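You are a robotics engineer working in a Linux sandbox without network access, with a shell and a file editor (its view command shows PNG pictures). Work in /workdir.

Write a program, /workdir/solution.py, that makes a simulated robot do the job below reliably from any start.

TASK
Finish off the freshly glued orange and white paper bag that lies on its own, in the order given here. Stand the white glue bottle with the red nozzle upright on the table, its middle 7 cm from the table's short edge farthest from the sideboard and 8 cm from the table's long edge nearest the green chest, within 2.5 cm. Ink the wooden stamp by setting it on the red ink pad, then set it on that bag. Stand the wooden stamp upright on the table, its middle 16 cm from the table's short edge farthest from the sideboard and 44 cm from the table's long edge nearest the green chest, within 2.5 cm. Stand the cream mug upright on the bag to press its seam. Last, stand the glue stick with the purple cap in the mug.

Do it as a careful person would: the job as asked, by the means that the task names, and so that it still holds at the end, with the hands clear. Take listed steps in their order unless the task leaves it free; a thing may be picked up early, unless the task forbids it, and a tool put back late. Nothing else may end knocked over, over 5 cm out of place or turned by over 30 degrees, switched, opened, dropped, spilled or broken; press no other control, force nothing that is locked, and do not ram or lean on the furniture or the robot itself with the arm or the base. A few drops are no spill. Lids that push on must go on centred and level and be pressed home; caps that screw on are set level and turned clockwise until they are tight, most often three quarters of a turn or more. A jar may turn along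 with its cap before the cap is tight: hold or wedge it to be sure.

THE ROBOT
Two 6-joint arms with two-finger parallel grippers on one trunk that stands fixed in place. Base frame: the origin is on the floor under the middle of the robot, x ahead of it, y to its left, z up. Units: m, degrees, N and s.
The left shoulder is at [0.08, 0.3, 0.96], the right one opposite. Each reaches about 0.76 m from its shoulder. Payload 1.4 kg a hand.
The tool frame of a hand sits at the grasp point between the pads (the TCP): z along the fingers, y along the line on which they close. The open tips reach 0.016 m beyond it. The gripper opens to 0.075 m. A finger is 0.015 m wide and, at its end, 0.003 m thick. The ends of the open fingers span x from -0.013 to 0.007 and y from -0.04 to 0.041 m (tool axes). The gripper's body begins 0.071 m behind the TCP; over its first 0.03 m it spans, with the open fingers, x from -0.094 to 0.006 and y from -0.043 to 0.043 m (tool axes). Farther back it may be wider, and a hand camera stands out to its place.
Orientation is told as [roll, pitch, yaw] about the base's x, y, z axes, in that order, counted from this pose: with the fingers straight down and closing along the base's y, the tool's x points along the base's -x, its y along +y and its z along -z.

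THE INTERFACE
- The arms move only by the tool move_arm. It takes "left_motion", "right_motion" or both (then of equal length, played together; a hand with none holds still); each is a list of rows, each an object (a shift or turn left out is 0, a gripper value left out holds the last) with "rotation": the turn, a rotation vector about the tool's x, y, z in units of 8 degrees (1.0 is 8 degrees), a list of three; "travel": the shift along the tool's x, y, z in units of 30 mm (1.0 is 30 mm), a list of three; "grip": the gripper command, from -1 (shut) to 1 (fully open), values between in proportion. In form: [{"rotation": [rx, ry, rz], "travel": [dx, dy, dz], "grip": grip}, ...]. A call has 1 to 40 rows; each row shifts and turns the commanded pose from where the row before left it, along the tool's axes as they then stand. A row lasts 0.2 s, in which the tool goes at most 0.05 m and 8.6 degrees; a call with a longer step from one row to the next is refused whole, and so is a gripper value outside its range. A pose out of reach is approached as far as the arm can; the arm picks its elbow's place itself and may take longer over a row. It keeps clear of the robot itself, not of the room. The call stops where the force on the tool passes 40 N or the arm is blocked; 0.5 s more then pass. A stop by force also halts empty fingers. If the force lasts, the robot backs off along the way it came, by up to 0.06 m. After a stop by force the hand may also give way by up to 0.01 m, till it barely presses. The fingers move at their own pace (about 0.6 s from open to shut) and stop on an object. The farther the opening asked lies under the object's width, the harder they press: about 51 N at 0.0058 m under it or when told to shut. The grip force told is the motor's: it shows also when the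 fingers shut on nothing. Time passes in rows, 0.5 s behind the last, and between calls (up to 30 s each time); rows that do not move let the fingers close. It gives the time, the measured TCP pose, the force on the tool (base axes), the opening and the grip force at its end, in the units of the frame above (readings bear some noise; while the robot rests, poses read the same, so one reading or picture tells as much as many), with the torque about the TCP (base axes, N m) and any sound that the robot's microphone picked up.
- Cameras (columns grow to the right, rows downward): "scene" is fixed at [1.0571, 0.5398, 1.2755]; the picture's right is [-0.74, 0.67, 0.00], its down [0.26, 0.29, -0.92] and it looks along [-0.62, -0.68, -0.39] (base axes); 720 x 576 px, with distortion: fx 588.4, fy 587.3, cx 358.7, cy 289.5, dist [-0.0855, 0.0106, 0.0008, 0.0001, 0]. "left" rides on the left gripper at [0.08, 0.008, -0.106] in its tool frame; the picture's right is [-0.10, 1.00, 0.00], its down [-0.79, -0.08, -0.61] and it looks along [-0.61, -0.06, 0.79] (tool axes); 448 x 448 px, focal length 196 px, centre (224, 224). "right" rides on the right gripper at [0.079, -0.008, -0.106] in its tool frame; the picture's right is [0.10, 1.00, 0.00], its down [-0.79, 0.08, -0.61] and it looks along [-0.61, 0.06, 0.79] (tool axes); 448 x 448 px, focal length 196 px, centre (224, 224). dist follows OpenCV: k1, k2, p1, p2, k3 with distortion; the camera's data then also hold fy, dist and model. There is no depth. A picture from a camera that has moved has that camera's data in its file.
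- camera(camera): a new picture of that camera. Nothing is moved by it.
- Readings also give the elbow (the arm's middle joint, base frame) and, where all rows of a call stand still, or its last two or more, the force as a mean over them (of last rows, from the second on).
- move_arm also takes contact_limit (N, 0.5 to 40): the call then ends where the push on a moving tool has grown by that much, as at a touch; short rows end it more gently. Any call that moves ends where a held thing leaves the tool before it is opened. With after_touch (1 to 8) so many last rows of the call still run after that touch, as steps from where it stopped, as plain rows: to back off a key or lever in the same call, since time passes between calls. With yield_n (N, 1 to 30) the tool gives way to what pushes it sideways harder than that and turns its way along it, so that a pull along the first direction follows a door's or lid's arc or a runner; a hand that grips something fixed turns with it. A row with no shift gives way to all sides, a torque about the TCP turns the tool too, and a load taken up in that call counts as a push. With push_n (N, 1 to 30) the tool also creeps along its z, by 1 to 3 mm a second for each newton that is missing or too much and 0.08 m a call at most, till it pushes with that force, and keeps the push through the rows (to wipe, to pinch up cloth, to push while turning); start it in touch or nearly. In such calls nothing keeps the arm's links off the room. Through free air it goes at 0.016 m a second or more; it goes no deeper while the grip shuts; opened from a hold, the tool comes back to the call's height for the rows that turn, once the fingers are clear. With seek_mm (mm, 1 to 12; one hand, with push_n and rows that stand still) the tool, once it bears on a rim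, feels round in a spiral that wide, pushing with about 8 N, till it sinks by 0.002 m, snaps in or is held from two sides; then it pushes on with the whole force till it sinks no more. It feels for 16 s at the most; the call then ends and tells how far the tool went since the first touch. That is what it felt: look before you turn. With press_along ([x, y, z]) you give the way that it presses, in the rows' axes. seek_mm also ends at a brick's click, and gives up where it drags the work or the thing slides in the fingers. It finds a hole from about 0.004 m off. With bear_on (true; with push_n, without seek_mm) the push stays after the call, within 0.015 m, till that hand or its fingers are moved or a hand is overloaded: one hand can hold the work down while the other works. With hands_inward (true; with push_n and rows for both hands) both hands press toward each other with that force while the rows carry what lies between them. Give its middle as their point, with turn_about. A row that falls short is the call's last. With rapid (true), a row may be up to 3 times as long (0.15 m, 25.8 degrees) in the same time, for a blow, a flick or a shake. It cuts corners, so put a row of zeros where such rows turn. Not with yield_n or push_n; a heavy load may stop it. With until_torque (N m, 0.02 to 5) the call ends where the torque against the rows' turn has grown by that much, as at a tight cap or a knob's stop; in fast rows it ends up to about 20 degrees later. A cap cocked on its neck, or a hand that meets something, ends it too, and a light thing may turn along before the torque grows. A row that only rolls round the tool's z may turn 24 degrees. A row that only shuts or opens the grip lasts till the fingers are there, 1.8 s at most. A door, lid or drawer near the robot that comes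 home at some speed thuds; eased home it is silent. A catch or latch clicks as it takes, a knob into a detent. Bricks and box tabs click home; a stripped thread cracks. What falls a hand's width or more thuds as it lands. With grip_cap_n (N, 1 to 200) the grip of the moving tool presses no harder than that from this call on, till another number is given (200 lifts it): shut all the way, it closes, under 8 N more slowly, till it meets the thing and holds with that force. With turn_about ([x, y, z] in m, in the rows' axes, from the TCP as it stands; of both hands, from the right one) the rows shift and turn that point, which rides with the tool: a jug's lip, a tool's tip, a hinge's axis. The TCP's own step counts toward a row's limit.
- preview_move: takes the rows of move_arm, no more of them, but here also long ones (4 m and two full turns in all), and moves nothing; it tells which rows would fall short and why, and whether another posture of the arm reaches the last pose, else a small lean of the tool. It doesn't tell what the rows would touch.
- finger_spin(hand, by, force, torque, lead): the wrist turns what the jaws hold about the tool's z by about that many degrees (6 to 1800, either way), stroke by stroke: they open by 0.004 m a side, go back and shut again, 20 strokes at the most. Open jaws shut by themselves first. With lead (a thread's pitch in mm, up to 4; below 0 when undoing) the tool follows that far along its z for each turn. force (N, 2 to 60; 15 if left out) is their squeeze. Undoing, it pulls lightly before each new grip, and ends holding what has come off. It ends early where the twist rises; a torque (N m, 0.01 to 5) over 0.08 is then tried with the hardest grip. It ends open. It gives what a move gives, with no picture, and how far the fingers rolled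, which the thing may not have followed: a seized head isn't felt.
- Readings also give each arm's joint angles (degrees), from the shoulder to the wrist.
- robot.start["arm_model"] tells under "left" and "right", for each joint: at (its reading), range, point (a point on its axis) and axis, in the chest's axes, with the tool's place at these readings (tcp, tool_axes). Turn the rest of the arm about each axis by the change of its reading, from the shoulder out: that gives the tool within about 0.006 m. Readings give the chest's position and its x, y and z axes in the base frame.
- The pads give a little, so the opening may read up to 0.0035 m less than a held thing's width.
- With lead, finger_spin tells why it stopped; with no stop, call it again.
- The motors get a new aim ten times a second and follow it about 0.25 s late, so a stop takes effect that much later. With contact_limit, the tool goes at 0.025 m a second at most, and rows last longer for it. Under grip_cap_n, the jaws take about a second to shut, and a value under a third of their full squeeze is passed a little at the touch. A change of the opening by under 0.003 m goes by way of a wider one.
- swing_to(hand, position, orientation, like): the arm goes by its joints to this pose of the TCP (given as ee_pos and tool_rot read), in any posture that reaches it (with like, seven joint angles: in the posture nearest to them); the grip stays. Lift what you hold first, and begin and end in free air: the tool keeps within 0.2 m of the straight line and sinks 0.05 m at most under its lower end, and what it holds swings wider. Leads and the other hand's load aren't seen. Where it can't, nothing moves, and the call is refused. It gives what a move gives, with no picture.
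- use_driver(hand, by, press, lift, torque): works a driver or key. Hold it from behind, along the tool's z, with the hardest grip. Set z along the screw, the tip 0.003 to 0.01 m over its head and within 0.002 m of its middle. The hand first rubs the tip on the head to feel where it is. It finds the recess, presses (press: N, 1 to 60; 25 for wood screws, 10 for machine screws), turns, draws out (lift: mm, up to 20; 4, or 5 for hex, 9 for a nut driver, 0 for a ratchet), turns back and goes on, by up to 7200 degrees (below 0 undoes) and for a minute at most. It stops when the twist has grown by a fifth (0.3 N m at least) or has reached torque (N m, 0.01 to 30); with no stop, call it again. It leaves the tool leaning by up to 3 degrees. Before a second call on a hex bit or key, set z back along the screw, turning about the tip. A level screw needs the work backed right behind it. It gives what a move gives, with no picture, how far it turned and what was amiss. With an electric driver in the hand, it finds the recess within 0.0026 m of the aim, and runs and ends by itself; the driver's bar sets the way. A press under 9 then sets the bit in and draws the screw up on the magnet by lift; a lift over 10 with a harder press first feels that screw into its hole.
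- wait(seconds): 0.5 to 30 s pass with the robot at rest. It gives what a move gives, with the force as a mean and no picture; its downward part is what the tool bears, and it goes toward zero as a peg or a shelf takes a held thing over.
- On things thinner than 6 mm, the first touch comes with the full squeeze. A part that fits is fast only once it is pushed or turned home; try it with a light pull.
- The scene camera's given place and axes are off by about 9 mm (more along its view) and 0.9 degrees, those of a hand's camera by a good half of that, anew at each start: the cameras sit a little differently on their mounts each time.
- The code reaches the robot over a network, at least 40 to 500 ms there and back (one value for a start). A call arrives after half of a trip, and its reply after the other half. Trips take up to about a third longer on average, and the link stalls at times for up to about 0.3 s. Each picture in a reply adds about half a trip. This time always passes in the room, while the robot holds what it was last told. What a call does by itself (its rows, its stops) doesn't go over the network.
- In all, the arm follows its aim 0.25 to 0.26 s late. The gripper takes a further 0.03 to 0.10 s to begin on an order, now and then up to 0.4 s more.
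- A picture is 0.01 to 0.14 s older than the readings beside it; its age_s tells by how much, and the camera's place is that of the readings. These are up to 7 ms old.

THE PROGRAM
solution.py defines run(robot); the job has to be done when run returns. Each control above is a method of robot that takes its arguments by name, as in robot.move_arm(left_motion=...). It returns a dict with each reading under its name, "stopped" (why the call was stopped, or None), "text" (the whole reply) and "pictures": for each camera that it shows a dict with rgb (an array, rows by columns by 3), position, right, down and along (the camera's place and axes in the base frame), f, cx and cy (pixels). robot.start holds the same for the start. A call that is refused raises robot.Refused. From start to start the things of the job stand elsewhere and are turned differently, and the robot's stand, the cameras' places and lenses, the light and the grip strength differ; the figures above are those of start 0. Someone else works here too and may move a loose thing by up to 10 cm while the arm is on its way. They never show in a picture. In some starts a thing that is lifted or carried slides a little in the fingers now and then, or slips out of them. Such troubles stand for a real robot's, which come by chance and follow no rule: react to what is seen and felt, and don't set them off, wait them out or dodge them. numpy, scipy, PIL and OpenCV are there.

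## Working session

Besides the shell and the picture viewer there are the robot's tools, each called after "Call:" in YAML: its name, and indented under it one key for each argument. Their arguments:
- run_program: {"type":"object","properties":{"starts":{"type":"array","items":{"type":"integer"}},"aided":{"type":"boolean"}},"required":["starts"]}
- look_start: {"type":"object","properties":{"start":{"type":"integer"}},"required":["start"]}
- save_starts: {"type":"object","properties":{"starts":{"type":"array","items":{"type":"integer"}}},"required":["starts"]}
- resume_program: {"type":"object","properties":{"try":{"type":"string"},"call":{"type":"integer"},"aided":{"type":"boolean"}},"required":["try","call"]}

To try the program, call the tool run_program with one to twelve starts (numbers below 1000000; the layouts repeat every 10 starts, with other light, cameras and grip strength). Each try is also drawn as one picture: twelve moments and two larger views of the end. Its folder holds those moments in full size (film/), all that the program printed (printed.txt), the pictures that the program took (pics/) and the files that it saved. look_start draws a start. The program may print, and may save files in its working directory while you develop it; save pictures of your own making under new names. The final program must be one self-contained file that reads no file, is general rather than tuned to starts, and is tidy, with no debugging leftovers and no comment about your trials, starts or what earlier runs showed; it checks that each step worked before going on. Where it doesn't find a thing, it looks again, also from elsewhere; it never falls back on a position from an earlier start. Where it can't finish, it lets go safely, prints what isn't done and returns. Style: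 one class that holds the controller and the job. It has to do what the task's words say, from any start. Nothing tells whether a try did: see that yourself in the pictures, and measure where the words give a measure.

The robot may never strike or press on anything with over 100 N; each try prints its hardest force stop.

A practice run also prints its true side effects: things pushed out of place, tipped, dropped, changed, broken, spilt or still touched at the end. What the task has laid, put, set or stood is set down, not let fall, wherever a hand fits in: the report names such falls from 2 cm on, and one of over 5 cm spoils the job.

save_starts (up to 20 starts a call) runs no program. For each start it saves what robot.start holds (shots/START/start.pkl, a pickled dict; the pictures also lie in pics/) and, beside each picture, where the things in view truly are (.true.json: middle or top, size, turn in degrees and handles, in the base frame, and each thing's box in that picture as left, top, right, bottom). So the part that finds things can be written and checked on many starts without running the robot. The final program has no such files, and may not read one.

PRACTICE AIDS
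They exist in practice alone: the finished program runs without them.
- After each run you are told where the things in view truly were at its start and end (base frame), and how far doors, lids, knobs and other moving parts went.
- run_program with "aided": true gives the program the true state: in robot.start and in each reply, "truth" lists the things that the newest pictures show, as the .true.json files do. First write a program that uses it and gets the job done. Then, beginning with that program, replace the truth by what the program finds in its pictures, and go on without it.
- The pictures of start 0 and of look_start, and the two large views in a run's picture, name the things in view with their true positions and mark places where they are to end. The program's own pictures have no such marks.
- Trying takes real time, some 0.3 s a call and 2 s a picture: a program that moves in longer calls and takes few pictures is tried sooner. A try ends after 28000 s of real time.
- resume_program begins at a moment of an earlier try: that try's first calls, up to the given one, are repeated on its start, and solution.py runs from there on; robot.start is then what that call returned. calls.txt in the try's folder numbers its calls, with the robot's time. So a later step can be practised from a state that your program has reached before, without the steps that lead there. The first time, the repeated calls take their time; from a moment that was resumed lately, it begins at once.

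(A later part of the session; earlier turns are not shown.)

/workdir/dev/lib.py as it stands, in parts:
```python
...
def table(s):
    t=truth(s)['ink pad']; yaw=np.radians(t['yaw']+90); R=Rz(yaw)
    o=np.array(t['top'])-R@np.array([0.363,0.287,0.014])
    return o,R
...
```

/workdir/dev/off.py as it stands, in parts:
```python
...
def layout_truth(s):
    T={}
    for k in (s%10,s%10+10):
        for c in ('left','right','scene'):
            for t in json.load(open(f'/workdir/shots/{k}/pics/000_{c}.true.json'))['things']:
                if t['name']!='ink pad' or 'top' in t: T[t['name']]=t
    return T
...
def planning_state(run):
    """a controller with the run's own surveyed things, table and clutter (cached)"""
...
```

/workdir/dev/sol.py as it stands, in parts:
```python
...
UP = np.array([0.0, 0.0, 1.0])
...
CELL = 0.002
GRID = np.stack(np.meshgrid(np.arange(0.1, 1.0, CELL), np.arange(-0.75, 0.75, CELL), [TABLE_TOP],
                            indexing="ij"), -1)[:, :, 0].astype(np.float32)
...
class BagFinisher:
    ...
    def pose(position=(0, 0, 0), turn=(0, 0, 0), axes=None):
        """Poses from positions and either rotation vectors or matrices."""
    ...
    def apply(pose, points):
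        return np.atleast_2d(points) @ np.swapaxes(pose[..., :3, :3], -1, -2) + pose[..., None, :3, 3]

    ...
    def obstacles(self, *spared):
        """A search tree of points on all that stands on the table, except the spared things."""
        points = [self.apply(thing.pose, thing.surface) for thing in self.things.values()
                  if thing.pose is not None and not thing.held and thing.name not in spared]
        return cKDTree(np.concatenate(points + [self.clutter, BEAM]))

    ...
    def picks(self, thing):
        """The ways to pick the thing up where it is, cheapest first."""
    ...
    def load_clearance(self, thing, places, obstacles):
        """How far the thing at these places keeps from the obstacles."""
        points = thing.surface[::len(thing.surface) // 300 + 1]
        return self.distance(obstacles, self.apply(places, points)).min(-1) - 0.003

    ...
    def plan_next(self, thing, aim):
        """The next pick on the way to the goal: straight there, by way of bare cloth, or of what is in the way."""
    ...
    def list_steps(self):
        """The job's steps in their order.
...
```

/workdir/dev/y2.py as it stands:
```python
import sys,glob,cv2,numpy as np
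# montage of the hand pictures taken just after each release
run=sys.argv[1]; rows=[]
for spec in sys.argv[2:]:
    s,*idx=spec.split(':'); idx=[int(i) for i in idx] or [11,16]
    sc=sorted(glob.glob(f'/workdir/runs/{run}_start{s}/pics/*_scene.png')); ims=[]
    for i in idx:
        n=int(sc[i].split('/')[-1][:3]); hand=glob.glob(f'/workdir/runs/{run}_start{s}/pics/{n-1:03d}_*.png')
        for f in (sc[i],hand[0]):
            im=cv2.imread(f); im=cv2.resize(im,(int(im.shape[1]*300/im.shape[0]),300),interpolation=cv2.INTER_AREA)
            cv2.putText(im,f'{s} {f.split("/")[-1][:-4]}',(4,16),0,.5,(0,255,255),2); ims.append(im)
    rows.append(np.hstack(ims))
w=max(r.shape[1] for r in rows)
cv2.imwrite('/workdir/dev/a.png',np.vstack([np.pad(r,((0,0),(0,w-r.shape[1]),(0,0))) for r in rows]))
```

View /workdir/dev/a.png

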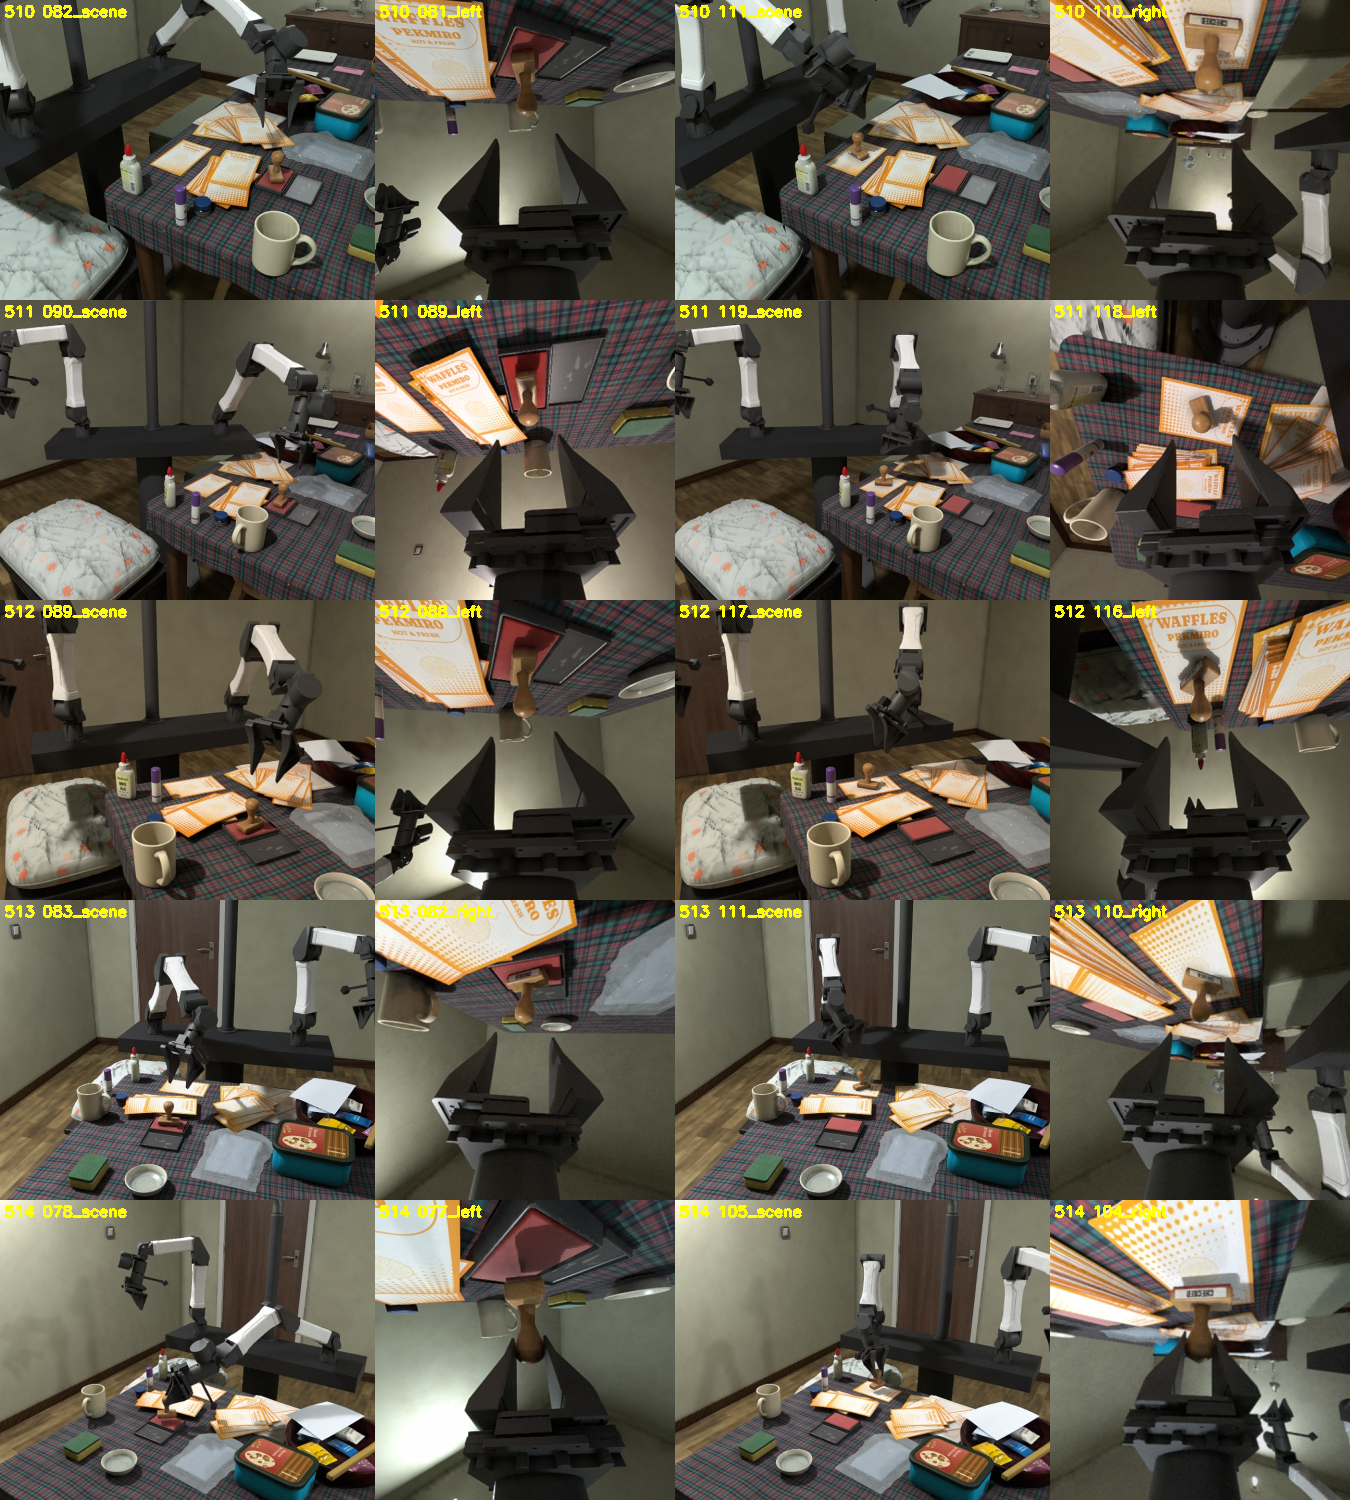

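```bash
cd /workdir; python - <<'E'
s=open('dev/y2.py').read()
s=s.replace("hand=glob.glob(f'/workdir/runs/{run}_start{s}/pics/{n-1:03d}_*.png')","hand=[f for f in sorted(glob.glob(f'/workdir/runs/{run}_start{s}/pics/*.png')) if 'scene' not in f and int(f.split('/')[-1][:3])<=n][::-1]")
open('dev/y2.py','w').write(s)
E
python dev/y2.py 015 514:12:17 515 516 517 518:20:25 519; ls runs/015_start518/pics/*.png | xargs -n1 basename | tr '\n' ' ' | sed 's/.png//g'
```

```text
000_left 000_right 000_scene 003_left 006_left 008_left 010_left 014_right 017_right 019_right 022_right 025_scene 029_right 030_scene 032_right 035_right 036_scene 042_right 043_scene 047_right 048_scene 055_right 056_scene 060_right 061_scene 063_right 065_right 066_scene 069_right 070_scene 073_right 075_scene 082_right 083_scene 087_right 088_scene 090_right 092_right 093_scene 096_right 097_scene 101_right 102_scene 108_right 109_scene 114_left 115_scene 117_left 119_left 120_scene 123_left 124_scene 128_left 129_scene 135_left 136_scene 141_right 142_scene 144_right 146_right 147_scene 150_right 151_scene 154_right 155_scene 161_right 162_scene 165_right 166_scene 168_right 170_right 171_scene 174_right 175_scene 179_right 180_scene 188_right 189_scene 192_right 193_scene 195_right 201_right 202_scene 205_right 206_scene 209_right 210_scene 216_right 217_scene 222_left 223_scene 225_left 227_left 228_scene 231_left 232_scene 234_left 235_scene 237_left 238_scene 244_left 245_scene 247_scene 
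```

View /workdir/dev/a.png

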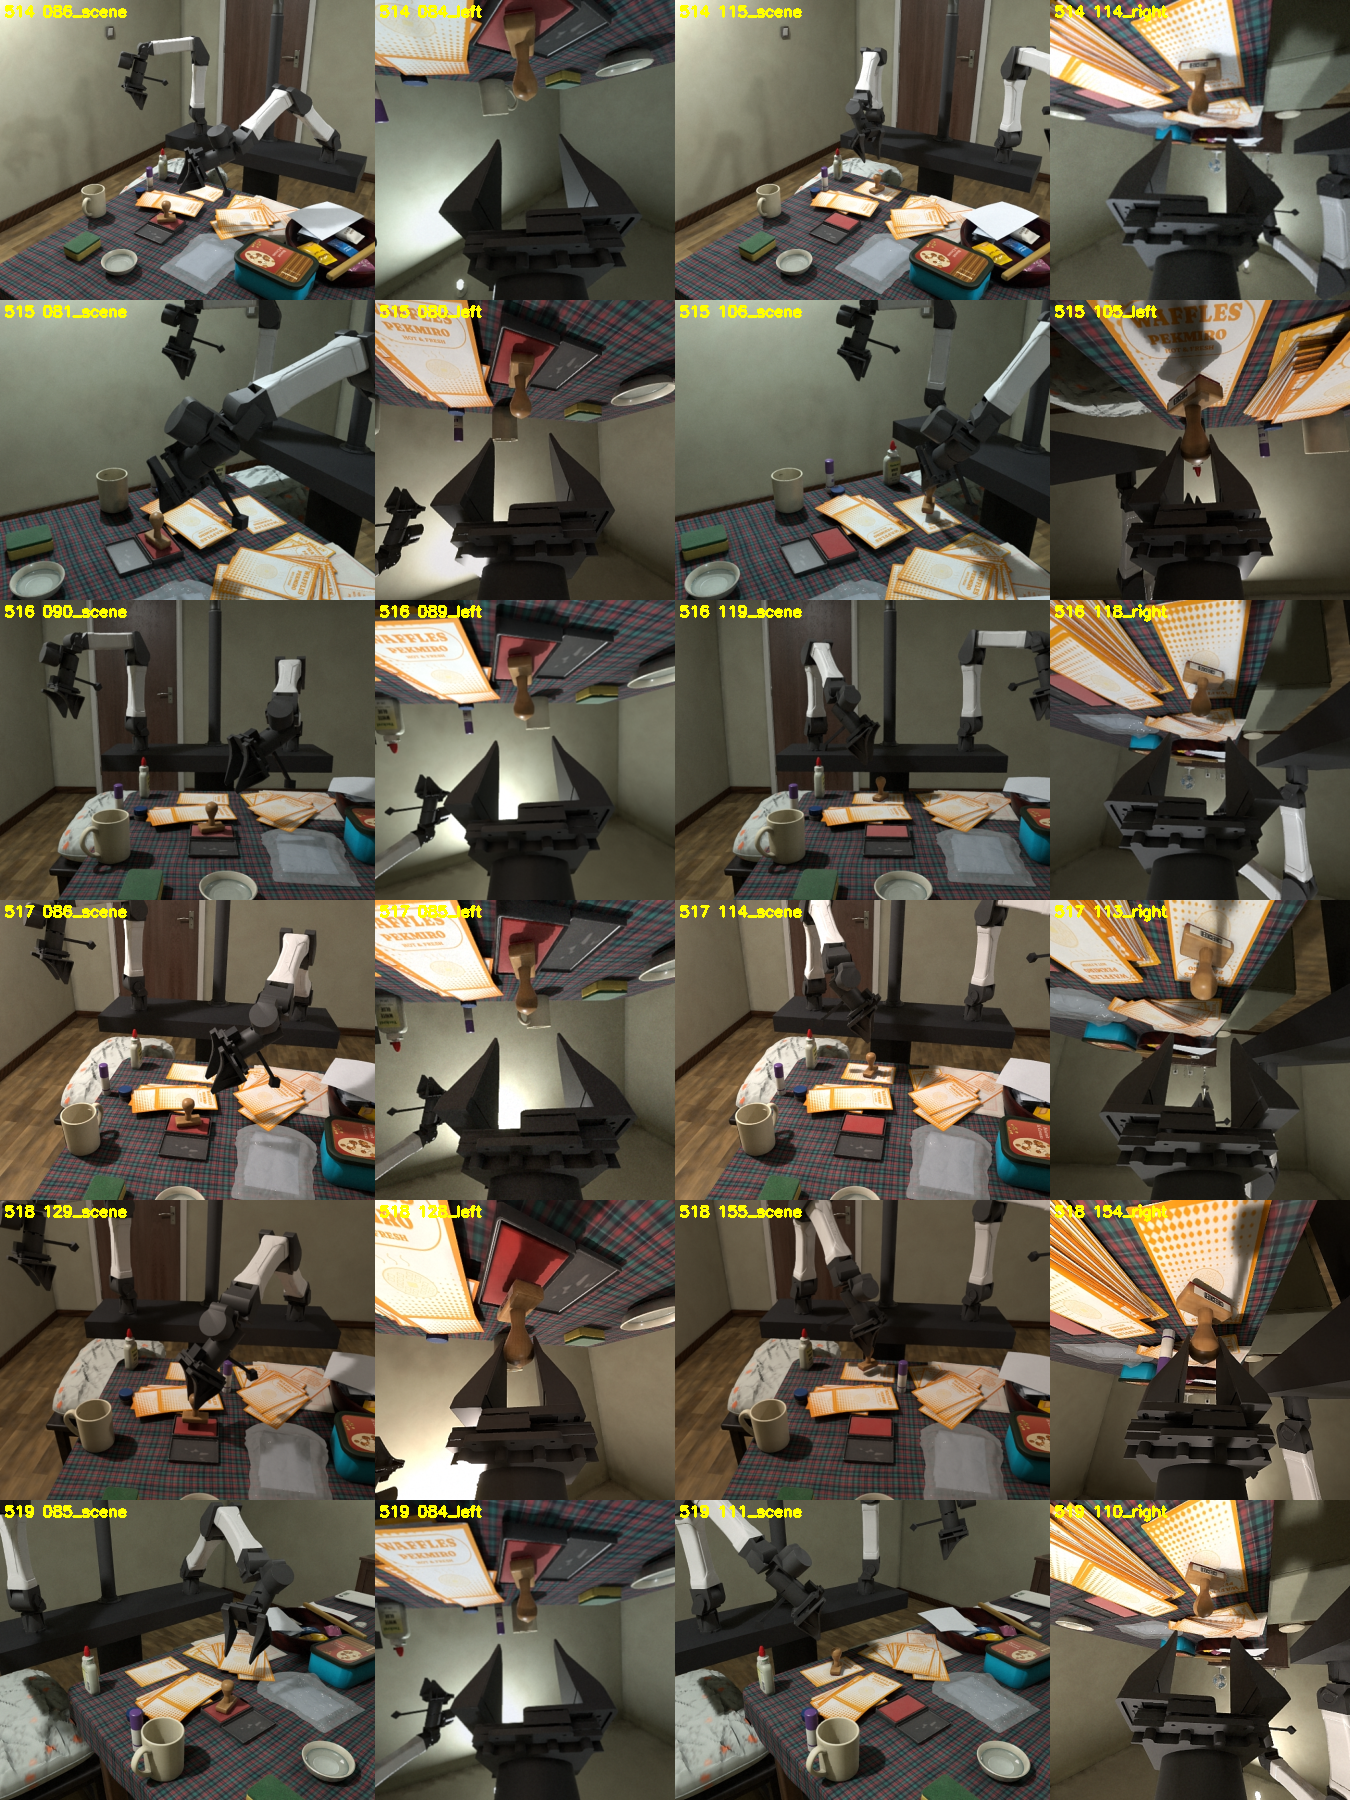

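```bash
cd /workdir; python dev/y2.py 015 515:11:17 518:21:26
```

```text
(no output)
```

View /workdir/dev/a.png

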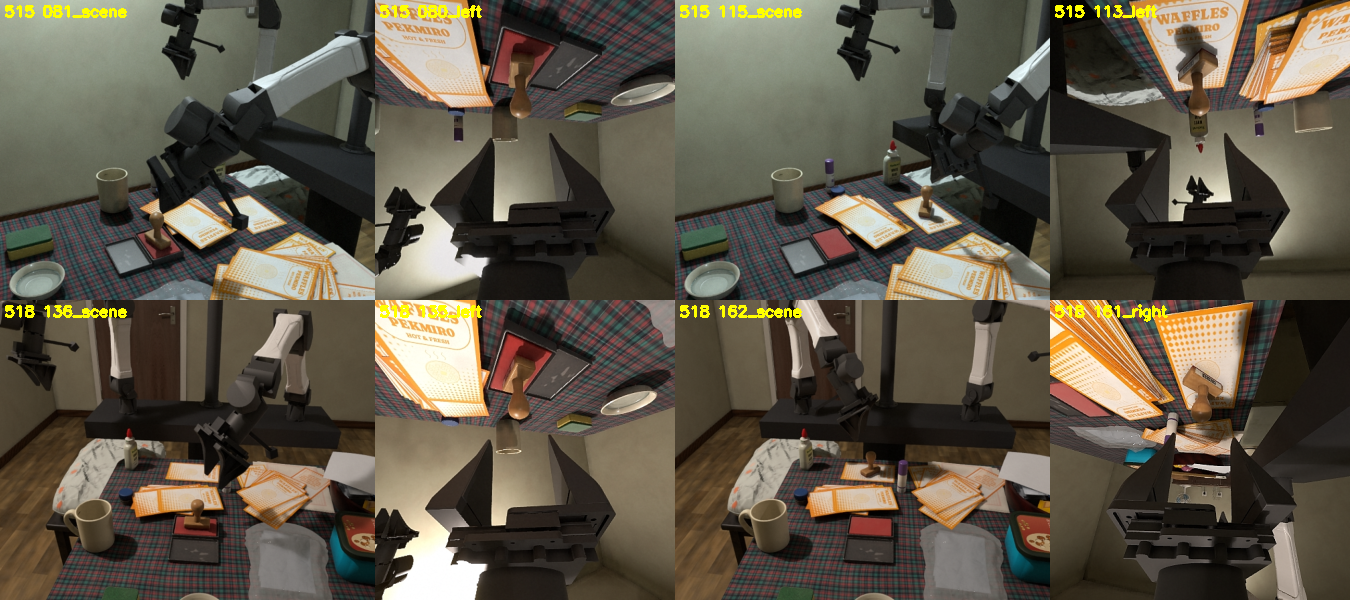

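View /workdir/runs/015_start518/film.png

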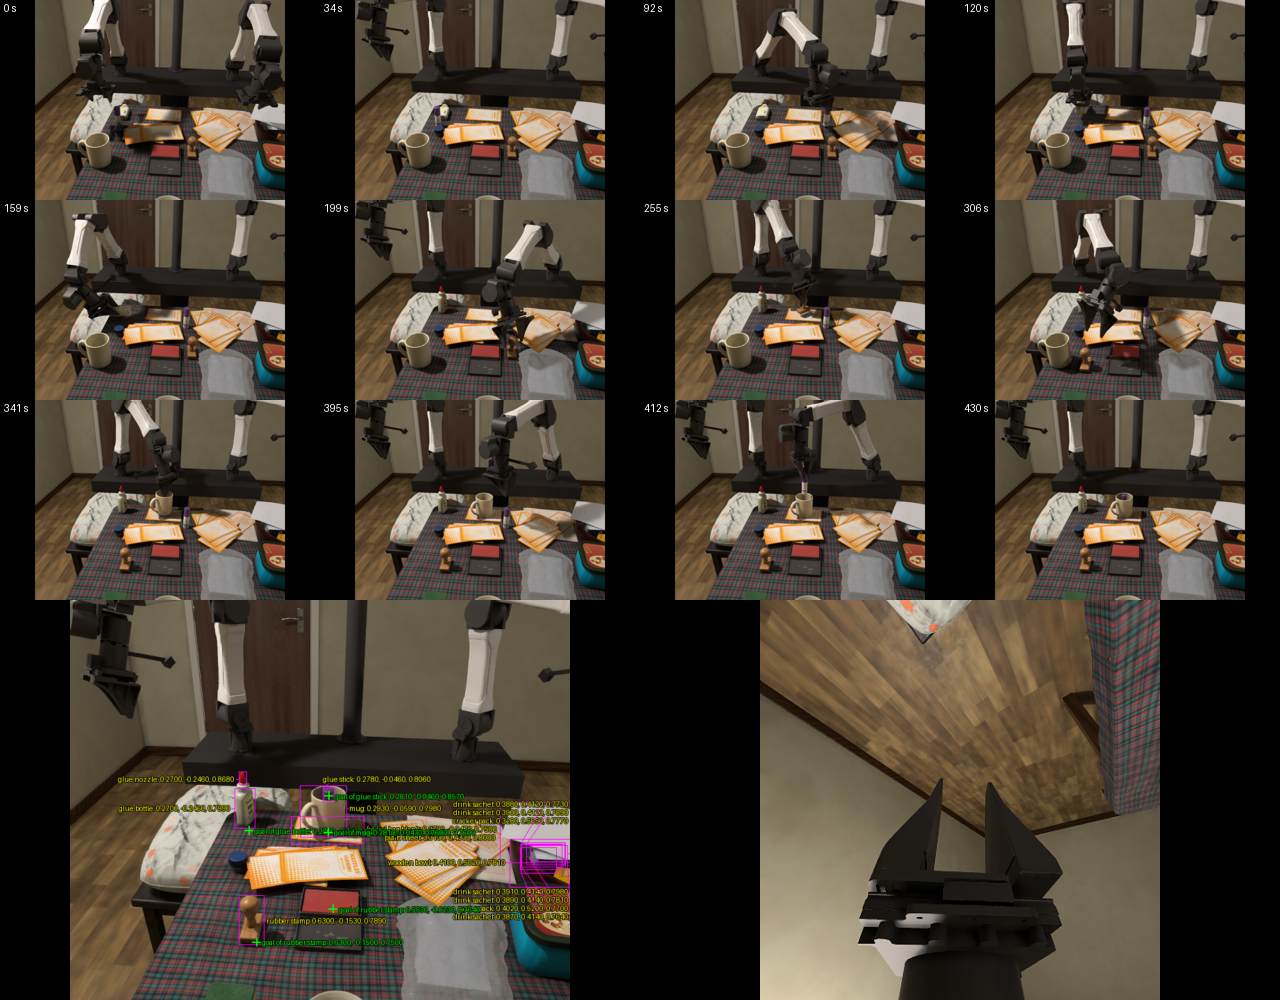

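```bash
cd /workdir/dev; for f in t*.py u*.py v*.py w*.py x*.py e*.py; do echo "$f: $(grep -m1 '^#' $f | cut -c1-110)"; done | grep -v ': $'; grep -l "plan_next" *.py
```

```text
t11.py: # show the wrong search results of a run: picture crops with the outline and the colour mask
t12.py: # closest hand views of a resting thing with the model fitted from the truth
t13.py: # per-view quality of resting things fitted from the truth, with how much of them shows
t15.py: # tracking from the true place (should stay) and from a place 1.5-10 cm off (should follow or report missing)
t16.py: # check_load on logged pictures, from the logged grasp and from grasps that are off as after a slide or swing
t18.py: # per move: the aim's integrated shift against the shift that was read
t22.py: # why still_fits failed
t24.py: # in-hand fits at the first look after a pick (start = nominal grasp): tight and loose priors
t28.py: # set-downs: read tool motion per call, relative to the last look; true shift of thing and bag
t29.py: # per step: true horizontal slide beyond the wanted one, along and across the fingers' direction; read slide i
t30.py: # error of the stamp's turn over a run
t8.py: # whole job on a kinematic stand-in with perception stubbed out
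w1.py: # golden calibrations of all logged surveys
w12.py: # recovery from forced aliasing: per-view round-2 search from a state aliased by one period
w13.py: # survey finding on golden states: accepted quality and the best false rival
w14.py: # share of matching patches in true views (survey and in-run)
w2.py: # wide search benchmark: variants of the layout term
w5.py: # calibration benchmark: w5.py first step seed stress force
x4.py: # for every logged carry: the route chosen, its least load clearance and its height
x6.py: # things that moved by more than 20 mm between two pictures while no hand was within 12 cm or holding them; sl
x7.py: # lying mug: search on the logged looks
x8.py: # can a lying mug be righted? random lying poses in a run's state after the stamp is placed
e6.py: # search
e6.py
final_015.py
logtail.py
p4.py
p5.py
rep.py
sol.py
t19.py
t22.py
t7.py
t8.py
u3.py
u5.py
x8.py
```

```bash
cd /workdir/dev; cat t8.py fake.py x8.py; python - <<'E'
import sys; sys.path.insert(0,'/workdir/dev')
from off import *
for s in range(10):
    T=layout_truth(s); c=table(s)
    print(s,c)
E
grep -n "def table" -A14 lib.py
```

```text
# whole job on a kinematic stand-in with perception stubbed out
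from off import *
from fake import Fake
s=int(sys.argv[1]); B,V=pickle.load(open(f'/tmp/found{s}.pkl','rb')); new=B.build_things()
for n in new: new[n].pose=B.things[n].pose; new[n].missing=False
B.things=new; B.failed_grasps=[]
st={**getlog(f'005_start{s}')[0],**B.reading}; F=Fake(st); F.wait=lambda seconds:dict(F.r); B.robot=F
for h,a in B.arms.items(): a.command=B.read_pose(h)
mv=F.move_arm; calls=[0]; W=[.04]; pu=B.pick_up
def pick_up(p): W[0]=p.hold.width; return pu(p)
B.pick_up=pick_up
def move(**kw):
    r=mv(**kw); calls[0]+=1
    for h in HANDS:
        if r[h+'_grip_width']<1e-4: F.r[h+'_grip_width']=r[h+'_grip_width']=W[0]
    return r
F.move_arm=move
B.survey=lambda:None; B.take_view=lambda n:None; B.track=lambda t,v:True; B.check_load=lambda a,v:None
at=B.attempt
def attempt(step):
    r=at(step); print(r,flush=True); return r
B.attempt=attempt
sd=B.set_down
def set_down(arm,placing):
    t=arm.load; r=sd(arm,placing); t.pose=placing.pose.copy(); return r
B.set_down=set_down
pn=B.plan_next
def plan_next(t,aim):
    t0=time.time(); p=pn(t,aim)
    if p: print('    ',p.thing.name,p.arm.hand,'c%.1f'%p.cost,'lean%.0f'%np.degrees(np.arccos(-p.tool[2,2])),'way%.0f'%np.degrees(np.arccos(p.shift[2]/STANDOFF)),'h',p.hold.height,'aside'*bool(p.aside),'t%.0f'%(time.time()-t0),end=' ')
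    return p
B.plan_next=plan_next
def spy(name):
    f=getattr(B,name)
    def g(*a,**k):
        r=f(*a,**k)
        if not r and len(sys.argv)>2:
            x=''
            if name=='still_fits':
                p=a[0]; path=B.line(B.tool(p.arm),p.thing.pose@p.grasp); x=(B.clearance(p.arm,path,p.hold.opening,B.obstacles(p.thing.name),p.thing,p.thing.pose)*1000,B.solve(p.arm,path)[1]*100)
            if name=='move_to': x=B.difference(a[1],B.tool(a[0]))*1000
            print('   ',name,r,x)
        return r
    setattr(B,name,g)
for n in 'still_fits move_to travel line_up carry set_down pick_up holds'.split(): spy(n)
import sol; sol.MOST_TRIES=4
B.run(); print('min slack',min(x[2] for x in F.trace))
from off import *
class Fake:
    """kinematic stand-in: tool follows the command exactly"""
    Refused=Exception
    def __init__(s,start):
        s.start=start; s.r=dict(start); s.B=BagFinisher(Record(start=start)); s.P={h:s.B.read_pose(h) for h in HANDS}; s.n=0; s.trace=[]
    def move_arm(s,**kw):
        for h in HANDS:
            rows=kw.get(h+'_motion',[]); assert len(rows)<=40
            for row in rows:
                t=np.array(row.get('travel',[0,0,0]))*.03; r=np.radians(row.get('rotation',[0,0,0]))*8
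                assert np.linalg.norm(t)<=.05 and np.linalg.norm(r)<=np.radians(8.6),(t,r)
                s.P[h]=s.P[h]@s.B.pose(t,r); s.n+=1; s.trace.append((h,s.P[h],s.B.solve(s.B.arms[h],s.P[h])[1]))
                if 'grip' in row: s.r[h+'_grip_width']=.0375*(row['grip']+1)
            s.r[h+'_ee_pos']=s.P[h][:3,3]; s.r[h+'_tool_rot']=Rotation.from_matrix(s.P[h][:3,:3]*[-1,1,-1]).as_euler('xyz',degrees=True)
        s.r['stopped']=None
        return dict(s.r)
    def camera(s,camera):
        if camera in HANDS: print(camera,s.n,(s.r[camera+'_ee_pos']*100),s.r[camera+'_tool_rot'])
        return {'pictures':{camera:s.start['pictures'][camera]}}
if __name__=='__main__':
    for st in (0,2):
        F=Fake(load(st)); t=time.time(); run(F); print(time.time()-t,min(x[2] for x in F.trace),min(x[1][2,3] for x in F.trace)*100)
# can a lying mug be righted? random lying poses in a run's state after the stamp is placed
from rep import *
run=sys.argv[1]; B,log,notes=planning_state(run); rng=np.random.default_rng(1)
n=[n for n in notes if n['name']=='attempt' and n['r'][0].startswith('stand the stamp')][-1]
for k,p in n['poses'].items(): B.things[k].pose=p.copy()
B.things['glue bottle'].placed=B.things['stamp'].placed=True
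mug=B.things['mug']; a,b=mug.pose[:3,3].copy(),B.things['bag'].pose[:3,3]; step=B.list_steps()[4]
for k in range(int(sys.argv[2])):
    for _ in range(100):
        P=B.pose(turn=rng.uniform(0,7)*UP)@mug.rests[rng.integers(1,3)]; c=a+(b-a)*rng.uniform()+rng.normal(size=3)*(.03,.03,0); c[2]=.75
        P=B.shifted(P,c-B.apply(P,np.array([0,0,.047]))[0]*(1,1,0))
        if B.load_clearance(mug,P[None],B.obstacles('mug','bag'))[0]>-.002 and B.apply(np.linalg.inv(B.table),c)[0,:2].min()>.03: break
    mug.pose=P; t0=time.time(); p=B.plan_next(mug,step.aim)
    print(mm(c[:2]),'opening az',int(np.degrees(np.arctan2(P[1,2],P[0,2]))),'picks',len(B.picks(mug)),p and (p.thing.name,p.arm.hand,round(p.cost,1),bool(p.aside),'lean',int(np.degrees(np.arccos(-p.tool[2,2]))),int(np.degrees(np.arccos(-(p.placing.pose@p.grasp)[2,2])))),'t%.0f'%(time.time()-t0),flush=True)
0 (array([ 0.3, -0.3,  0.8]), array([[ 1., -0.,  0.],
       [ 0.,  1.,  0.],
       [ 0.,  0.,  1.]]))
1 (array([ 0.5, -0. ,  0.8]), array([[ 0.7, -0.7,  0. ],
       [ 0.7,  0.7,  0. ],
       [ 0. ,  0. ,  1. ]]))
2 (array([ 0.2, -0.3,  0.8]), array([[ 1., -0.,  0.],
       [ 0.,  1.,  0.],
       [ 0.,  0.,  1.]]))
3 (array([ 0.2, -0.4,  0.8]), array([[ 1., -0.,  0.],
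       [ 0.,  1.,  0.],
       [ 0.,  0.,  1.]]))
4 (array([ 0.3, -0.4,  0.8]), array([[ 1., -0.,  0.],
       [ 0.,  1.,  0.],
       [ 0.,  0.,  1.]]))
5 (array([ 0.2, -0.3,  0.8]), array([[ 1., -0.,  0.],
       [ 0.,  1.,  0.],
       [ 0.,  0.,  1.]]))
6 (array([ 0.2, -0.3,  0.8]), array([[ 1., -0.,  0.],
       [ 0.,  1.,  0.],
       [ 0.,  0.,  1.]]))
7 (array([ 0.2, -0.3,  0.8]), array([[ 1., -0.,  0.],
       [ 0.,  1.,  0.],
       [ 0.,  0.,  1.]]))
8 (array([ 0.2, -0.3,  0.8]), array([[ 1., -0.,  0.],
       [ 0.,  1.,  0.],
       [ 0.,  0.,  1.]]))
9 (array([ 0.2, -0.3,  0.8]), array([[ 1., -0.,  0.],
       [ 0.,  1.,  0.],
       [ 0.,  0.,  1.]]))
7:def table(s):
8-    t=truth(s)['ink pad']; yaw=np.radians(t['yaw']+90); R=Rz(yaw)
9-    o=np.array(t['top'])-R@np.array([0.363,0.287,0.014])
10-    return o,R
11-class Cam:
12-    def __init__(s,p):
13-        s.p=np.array(p['position'],float); R=np.array([p['right'],p['down'],p['along']],float).T
14-        u,_,v=np.linalg.svd(R); s.R=u@v
15-        s.f=p['f']; s.fy=p.get('fy',s.f); s.cx=p['cx']; s.cy=p['cy']; s.d=np.array(p.get('dist',[0]*5),float); s.rgb=p.get('rgb')
16-    def proj(s,X):
17-        q=(np.asarray(X)-s.p)@s.R; z=np.maximum(q[...,2],1e-4); x=q[...,0]/z;y=q[...,1]/z
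18-        r=np.minimum(x*x+y*y,2); k1,k2,p1,p2,k3=s.d; g=1+k1*r+k2*r*r+k3*r**3
19-        return np.stack([s.f*(x*g+2*p1*x*y+p2*(r+2*x*x))+s.cx, s.fy*(y*g+p1*(r+2*y*y)+2*p2*x*y)+s.cy],-1)
20-def ortho(c,o,R,x0,x1,y0,y1,res,z=0):
21-    X,Y=np.meshgrid(np.arange(x0,x1,res),np.arange(y0,y1,res),indexing='ij')
```

```bash
cd /workdir/dev; export OMP_NUM_THREADS=1 OPENBLAS_NUM_THREADS=1; cat > y3.py <<'E'
# planning on made-up layouts: other stands, things elsewhere
from rep import *
import copy
def made_up(seed,cache={}):
    rng=np.random.default_rng(seed); turned=rng.uniform()<.3; run='013_start401' if turned else '013_start406'
    if run not in cache:
        B,log,notes=planning_state(run); cache[run]=B,B.table.copy(),B.cloth.copy(),B.on_cloth.copy(),B.clutter.copy(),{k:t.pose.copy() for k,t in B.things.items()}
    B,T0,cloth,on,clutter,poses=cache[run]
    bx,by=rng.choice([.24,.29,.34] if turned else [.19,.24,.29]),rng.choice([.26,.31,.36,.41] if turned else [.21,.26,.31,.36,.41])
    T=B.pose((0,0,.75),UP*np.radians(45*turned))@B.pose((bx,-by,0)); M=T@np.linalg.inv(T0); B.table=T
    src=(B.apply(np.linalg.inv(M),GRID.reshape(-1,3)).reshape(GRID.shape)-GRID[0,0])/CELL
    rm=lambda m:cv2.remap(np.uint8(m),np.float32(src[...,1]),np.float32(src[...,0]),cv2.INTER_NEAREST)>0
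    B.cloth,B.on_cloth,B.clutter=rm(cloth),rm(on),B.apply(M,clutter); B.failed_grasps=[]
    for k,t in B.things.items(): t.pose=M@poses[k]; t.placed=t.missing=t.held=False
    for k in ('mug','stamp','glue stick'): B.things[k].pose=None
    desc=[]
    for k,(x,y) in {'mug':((.34,.5),(.035,.07)),'stamp':((.34,.48),(.368,.388)),'glue stick':((.1,.36),(.018,.14))}.items():
        t=B.things[k]
        for _ in range(500):
            p=(rng.uniform(*x),rng.uniform(*y),0); a=0 if k=='stamp' else rng.uniform(0,6.28)
            P=T@B.pose(p,UP*a)@B.pose((-.019*(k=='mug'),0,0))
            if B.load_clearance(t,P[None],B.obstacles(k))[0]>(.004 if k!='stamp' else -.002) and (k!='glue stick' or np.hypot(p[0]-.08,p[1]-.07)>.05) and (k!='mug' or (np.linalg.inv(T)@P)[1,3]>.03): break
        t.pose=P; desc.append(f'{k[-5:]}({p[0]:.2f},{p[1]:.2f})')
    return B,f'{seed} yaw{45*turned} ({bx},{by}) '+' '.join(desc)
if __name__=='__main__':
  for seed in range(int(sys.argv[1]),int(sys.argv[2]),int(sys.argv[3]) if len(sys.argv)>3 else 1):
    B,desc=made_up(seed); out=[]; ok=True
    for i,step in enumerate(B.list_steps()):
        for _ in range(4):
            t0=time.time(); p=B.plan_next(step.thing,step.aim); dt=time.time()-t0
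            if not p: out.append(f'{i}:NONE t{dt:.0f}'); ok=False; step.thing.pose=step.aim().poses[0] if len(step.aim().poses) else step.thing.pose; break
            p.thing.pose=p.placing.pose.copy(); out.append(f"{i}:{p.arm.hand[0]}{p.cost:.1f}"+(f'*{p.thing.name[-5:]}' if p.aside else '')+(f't{dt:.0f}' if dt>8 else ''))
            if not p.aside: break
        else: ok=False
        step.thing.placed=i not in (1,2)
    print('ok ' if ok else 'BAD',desc,'|',' '.join(out),flush=True)
E
timeout 200 python y3.py 0 2 ; (timeout 1500 python y3.py 2 120 2 > /tmp/y3a.txt 2>&1 &) ; (timeout 1500 python y3.py 3 120 2 > /tmp/y3b.txt 2>&1 &); sleep 330; cat /tmp/y3a.txt /tmp/y3b.txt | cut -c1-170
```

```text
ok  0 yaw0 (0.24,0.26) mug(0.35,0.04) stamp(0.47,0.38) stick(0.21,0.02) | 0:r2.4 1:l2.1 2:l1.0 3:r1.4 4:r0.8 5:r2.0t13
ok  1 yaw0 (0.29,0.41) mug(0.36,0.07) stamp(0.40,0.38) stick(0.21,0.09) | 0:r2.3 1:r3.3 2:r1.1 3:r2.0 4:r1.6 5:r2.0t10
ok  2 yaw45 (0.24,0.31) mug(0.47,0.04) stamp(0.44,0.37) stick(0.25,0.04) | 0:l2.4 1:l0.3 2:l0.2 3:l0.6 4:l2.4 5:l2.2
BAD 4 yaw0 (0.29,0.31) mug(0.50,0.04) stamp(0.39,0.38) stick(0.15,0.12) | 0:r2.3 1:l3.4 2:r1.5 3:r2.2 4:NONE t0 5:r2.0t12
ok  6 yaw0 (0.24,0.26) mug(0.40,0.05) stamp(0.43,0.38) stick(0.19,0.10) | 0:r2.4 1:l1.7 2:l1.0 3:r1.5 4:r1.1 5:r2.0t13
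ok  8 yaw0 (0.19,0.41) mug(0.39,0.06) stamp(0.39,0.38) stick(0.20,0.03) | 0:r0.3*stick 0:r4.0*ottle 0:r5.8 1:r1.0 2:r0.6 3:r0.9 4:r0.8 5:r2.0t10
ok  10 yaw0 (0.19,0.26) mug(0.47,0.04) stamp(0.36,0.38) stick(0.32,0.07) | 0:r2.7*ottle 0:r3.7 1:l0.9 2:l0.7 3:r0.9 4:r1.9 5:r2.1t9
ok  12 yaw45 (0.34,0.41) mug(0.38,0.06) stamp(0.47,0.39) stick(0.21,0.04) | 0:l2.8 1:l1.0 2:l0.6 3:l1.8 4:l6.6 5:l3.0
ok  14 yaw0 (0.24,0.26) mug(0.45,0.07) stamp(0.42,0.38) stick(0.29,0.03) | 0:r2.4 1:l1.6 2:l1.0 3:r2.5 4:r2.9 5:r2.1t9
ok  16 yaw0 (0.29,0.31) mug(0.36,0.05) stamp(0.34,0.39) stick(0.27,0.04) | 0:r2.3 1:l2.9 2:r1.5 3:r3.6 4:r1.5 5:r2.2t8
ok  18 yaw0 (0.19,0.36) mug(0.38,0.04) stamp(0.42,0.38) stick(0.25,0.08) | 0:r3.7*ottle 0:r6.4 1:r1.5 2:r0.6 3:r0.8 4:r0.7 5:r2.0t10
ok  20 yaw45 (0.24,0.31) mug(0.36,0.05) stamp(0.35,0.37) stick(0.36,0.10) | 0:l2.4 1:l0.3 2:l0.2 3:l0.6 4:l1.1 5:l2.3
ok  22 yaw0 (0.24,0.21) mug(0.35,0.06) stamp(0.48,0.39) stick(0.32,0.02) | 0:r2.3 1:l2.0 2:l0.8 3:r2.2 4:r1.1 5:r2.3
ok  24 yaw0 (0.29,0.31) mug(0.43,0.05) stamp(0.42,0.39) stick(0.29,0.07) | 0:r2.3 1:l3.9 2:r1.5 3:r3.5 4:r5.9 5:r2.3
ok  26 yaw0 (0.24,0.26) mug(0.35,0.06) stamp(0.42,0.38) stick(0.23,0.06) | 0:r2.4 1:l1.6 2:l1.0 3:r1.8 4:r0.8 5:r2.0t12
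ok  28 yaw0 (0.19,0.41) mug(0.46,0.04) stamp(0.39,0.39) stick(0.35,0.08) | 0:r4.5*ottle 0:r3.4 1:r1.0 2:r0.6 3:r0.8 4:r1.3 5:r2.1
ok  30 yaw45 (0.34,0.31) mug(0.35,0.06) stamp(0.46,0.37) stick(0.20,0.08) | 0:l2.3 1:l0.8 2:l0.4 3:l1.0 4:l1.4 5:l2.2
ok  32 yaw45 (0.34,0.36) mug(0.40,0.05) stamp(0.48,0.39) stick(0.18,0.08) | 0:l2.4 1:l0.9 2:l0.5 3:l1.2 4:l4.3 5:l2.3
ok  34 yaw45 (0.24,0.41) mug(0.38,0.06) stamp(0.45,0.39) stick(0.34,0.10) | 0:r2.4 1:l0.4 2:l0.3 3:l0.9 4:l2.8 5:l2.7
ok  36 yaw45 (0.29,0.31) mug(0.48,0.05) stamp(0.41,0.38) stick(0.33,0.05) | 0:l2.3 1:l0.4 2:l0.3 3:l0.8 4:l3.4 5:l2.7
ok  3 yaw45 (0.24,0.26) mug(0.47,0.06) stamp(0.40,0.38) stick(0.20,0.08) | 0:r2.3 1:l0.3 2:l0.2 3:l0.5 4:l1.4 5:l2.0t11
ok  5 yaw0 (0.19,0.41) mug(0.42,0.05) stamp(0.39,0.38) stick(0.11,0.02) | 0:r0.3*stickt8 0:r4.0*ottle 0:r5.8 1:r1.0 2:r0.6 3:r0.8 4:r0.9 5:r2.0t10
BAD 7 yaw0 (0.29,0.41) mug(0.48,0.04) stamp(0.45,0.38) stick(0.22,0.08) | 0:r2.3 1:NONE t0 2:r1.1 3:r2.0 4:r9.1 5:r2.0t10
ok  9 yaw0 (0.29,0.26) mug(0.44,0.06) stamp(0.47,0.39) stick(0.34,0.02) | 0:r2.3 1:l4.4 2:l1.4 3:r7.0*mugt89 3:r2.7 4:r0.6 5:r2.7
BAD 11 yaw45 (0.34,0.31) mug(0.49,0.06) stamp(0.41,0.38) stick(0.24,0.08) | 0:l2.3 1:l0.6 2:l0.4 3:l1.0 4:NONE t0 5:l2.3
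BAD 13 yaw0 (0.29,0.41) mug(0.47,0.04) stamp(0.47,0.38) stick(0.10,0.13) | 0:r5.8*ottle 0:r2.4 1:NONE t0 2:r1.1 3:r2.0 4:r5.7 5:r1.9t8
ok  15 yaw0 (0.29,0.41) mug(0.40,0.04) stamp(0.36,0.38) stick(0.19,0.07) | 0:r2.3 1:r2.4 2:r1.1 3:r2.0 4:r2.6 5:r2.0t10
ok  17 yaw0 (0.19,0.21) mug(0.40,0.05) stamp(0.44,0.37) stick(0.36,0.12) | 0:r2.8*ottle 0:r2.8 1:l1.1 2:l0.6 3:r1.8 4:r1.1 5:r2.3
ok  19 yaw0 (0.24,0.41) mug(0.45,0.06) stamp(0.38,0.39) stick(0.34,0.07) | 0:r2.5 1:r1.5 2:r0.8 3:r1.1 4:r4.1t9 5:r2.3
ok  21 yaw0 (0.24,0.36) mug(0.45,0.04) stamp(0.48,0.38) stick(0.13,0.13) | 0:r0.4*stick 0:r2.5 1:l4.2 2:r0.9 3:r1.1 4:r2.7 5:r2.0t11
ok  23 yaw0 (0.24,0.36) mug(0.36,0.04) stamp(0.46,0.37) stick(0.21,0.06) | 0:r2.5 1:l3.9 2:r0.9 3:r1.2 4:r0.9 5:r2.0t11
ok  25 yaw45 (0.34,0.26) mug(0.37,0.05) stamp(0.37,0.39) stick(0.21,0.06) | 0:l2.3 1:l0.5 2:l0.3 3:l0.9 4:l1.3 5:l2.1
```

```bash
sleep 560; cat /tmp/y3a.txt /tmp/y3b.txt | wc -l; cat /tmp/y3a.txt /tmp/y3b.txt | grep -v "^ok" | cut -c1-190; cat /tmp/y3a.txt /tmp/y3b.txt | grep "t[3-9][0-9]\|t[0-9][0-9][0-9]" | cut -c1-190
```

```text
89
BAD 4 yaw0 (0.29,0.31) mug(0.50,0.04) stamp(0.39,0.38) stick(0.15,0.12) | 0:r2.3 1:l3.4 2:r1.5 3:r2.2 4:NONE t0 5:r2.0t12
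BAD 7 yaw0 (0.29,0.41) mug(0.48,0.04) stamp(0.45,0.38) stick(0.22,0.08) | 0:r2.3 1:NONE t0 2:r1.1 3:r2.0 4:r9.1 5:r2.0t10
BAD 11 yaw45 (0.34,0.31) mug(0.49,0.06) stamp(0.41,0.38) stick(0.24,0.08) | 0:l2.3 1:l0.6 2:l0.4 3:l1.0 4:NONE t0 5:l2.3
BAD 13 yaw0 (0.29,0.41) mug(0.47,0.04) stamp(0.47,0.38) stick(0.10,0.13) | 0:r5.8*ottle 0:r2.4 1:NONE t0 2:r1.1 3:r2.0 4:r5.7 5:r1.9t8
BAD 55 yaw0 (0.29,0.41) mug(0.37,0.04) stamp(0.45,0.38) stick(0.19,0.09) | 0:r2.3 1:NONE t0 2:r1.1 3:r2.0 4:r1.9 5:r2.0t12
BAD 61 yaw0 (0.29,0.36) mug(0.45,0.06) stamp(0.48,0.39) stick(0.35,0.04) | 0:r2.3 1:NONE t0 2:r1.2 3:r2.1 4:r6.7 5:r2.7
ok  50 yaw0 (0.29,0.41) mug(0.43,0.07) stamp(0.43,0.37) stick(0.24,0.07) | 0:r2.3 1:r5.6 2:r1.1 3:r4.5*mugt94 3:r2.0 4:r0.6 5:r2.1t10
ok  9 yaw0 (0.29,0.26) mug(0.44,0.06) stamp(0.47,0.39) stick(0.34,0.02) | 0:r2.3 1:l4.4 2:l1.4 3:r7.0*mugt89 3:r2.7 4:r0.6 5:r2.7
ok  79 yaw0 (0.29,0.21) mug(0.36,0.05) stamp(0.35,0.38) stick(0.23,0.09) | 0:r2.3 1:l1.7 2:l1.2 3:r2.9*mugt125 3:r4.1 4:l0.6 5:r2.2t11
```

```bash
cd /workdir/dev; export OMP_NUM_THREADS=1 OPENBLAS_NUM_THREADS=1; pkill -f y3.py; cat /tmp/y3a.txt /tmp/y3b.txt | cut -c1-3 | sort | uniq -c; cat > y4.py <<'E'
from y3 import *
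for seed in (4,7,11,13,55,61):
    B,d=made_up(seed); print(seed,{k:round(min(np.linalg.norm(t.pose[:2,3]-a.base[:2]) for a in B.arms.values()),3) for k,t in B.things.items() if not t.flat})
B,d=made_up(0); B.clutter=B.clutter[:1]
for k in ('mug','stamp','glue stick','glue bottle'):
    for t in B.things.values():
        if not t.flat: t.pose=None
    t=B.things[k]; out=[]
    for r in np.arange(.66,.78,.01):
        t.pose=B.pose((.08+r,-.3,.75),UP*1.); p=B.picks(t); out.append(f'{r:.2f}:'+(f'{p[0].cost:.1f}' if p else '-'))
    print(k,' '.join(out))
E
timeout 400 python y4.py
```

```text
      6 BAD
     84 ok 
4 {'glue stick': np.float64(0.392), 'glue bottle': np.float64(0.4), 'stamp': np.float64(0.662), 'mug': np.float64(0.742)}
7 {'glue stick': np.float64(0.447), 'glue bottle': np.float64(0.396), 'stamp': np.float64(0.732), 'mug': np.float64(0.704)}
11 {'glue stick': np.float64(0.52), 'glue bottle': np.float64(0.475), 'stamp': np.float64(0.507), 'mug': np.float64(0.734)}
13 {'glue stick': np.float64(0.331), 'glue bottle': np.float64(0.396), 'stamp': np.float64(0.753), 'mug': np.float64(0.687)}
55 {'glue stick': np.float64(0.418), 'glue bottle': np.float64(0.396), 'stamp': np.float64(0.728), 'mug': np.float64(0.628)}
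61 {'glue stick': np.float64(0.577), 'glue bottle': np.float64(0.395), 'stamp': np.float64(0.76), 'mug': np.float64(0.695)}
mug 0.66:3.1 0.67:3.3 0.68:3.8 0.69:6.5 0.70:6.9 0.71:7.6 0.72:- 0.73:- 0.74:- 0.75:- 0.76:- 0.77:-
stamp 0.66:1.1 0.67:1.3 0.68:1.8 0.69:2.0 0.70:2.3 0.71:2.9 0.72:- 0.73:- 0.74:- 0.75:- 0.76:- 0.77:-
glue stick 0.66:1.1 0.67:1.1 0.68:1.2 0.69:1.4 0.70:1.7 0.71:2.3 0.72:- 0.73:- 0.74:- 0.75:- 0.76:- 0.77:-
glue bottle 0.66:2.0 0.67:2.6 0.68:3.0 0.69:- 0.70:- 0.71:- 0.72:- 0.73:- 0.74:- 0.75:- 0.76:- 0.77:-
```

```bash
cd /workdir; export OMP_NUM_THREADS=1 OPENBLAS_NUM_THREADS=1; for r in 012_start302 012_start309; do timeout 100 python dev/rep.py $r 1 | grep -i "TRUE MOVE\|MISSING\|find mug" | cut -c1-150; done; cat dev/x6.py
```

```text
129 TRUE MOVE mug [94 12 0] tilt 0
130 MISSING mug [.1]
133 find mug looks3 | err[-9 -6 3] tilt 1/0 foot0.75
129 TRUE MOVE mug [18 25 0] tilt 0
130 MISSING mug [.33]
133 find mug looks3 | err[-4 1 3] tilt 0/0 foot0.75
# things that moved by more than 20 mm between two pictures while no hand was within 12 cm or holding them; slides in the fingers
from rep import *
for d in sorted(glob.glob('/workdir/runs/0*_*/log.pkl')):
    run=d.split('/')[-2]
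    if run<'007': continue
    log=getlog(run); notes=log[0].get('notes',[]); T={}; out=[]
    spans=[(n['thing'] or '',n['n0'],n['n']) for n in notes if n['name'] in('check_load','set_down','carry','put_aside')]
    for i,e in enumerate(log):
        if e['call'] in('camera','start') and isinstance(e.get('truth'),list):
            for t in e['truth']:
                k=t['name']
                if k not in NAMES.values() or (k=='ink pad' and 'top' not in t): continue
                p=np.array(t.get('centre') or t['top'])
                if k in T and np.linalg.norm(p-T[k][1])>.022:
                    j=T[k][0]
                    if not any(NAMES.get(th)==k and a<=i+3 and b>=j-3 for th,a,b in spans): out.append(f"{j}-{i} {k} {mm(p-T[k][1])} t{t.get('tilt')}")
                T[k]=(i,p)
    print(run[:3],run[9:],*out) if out else print('.',end='',flush=True)
```

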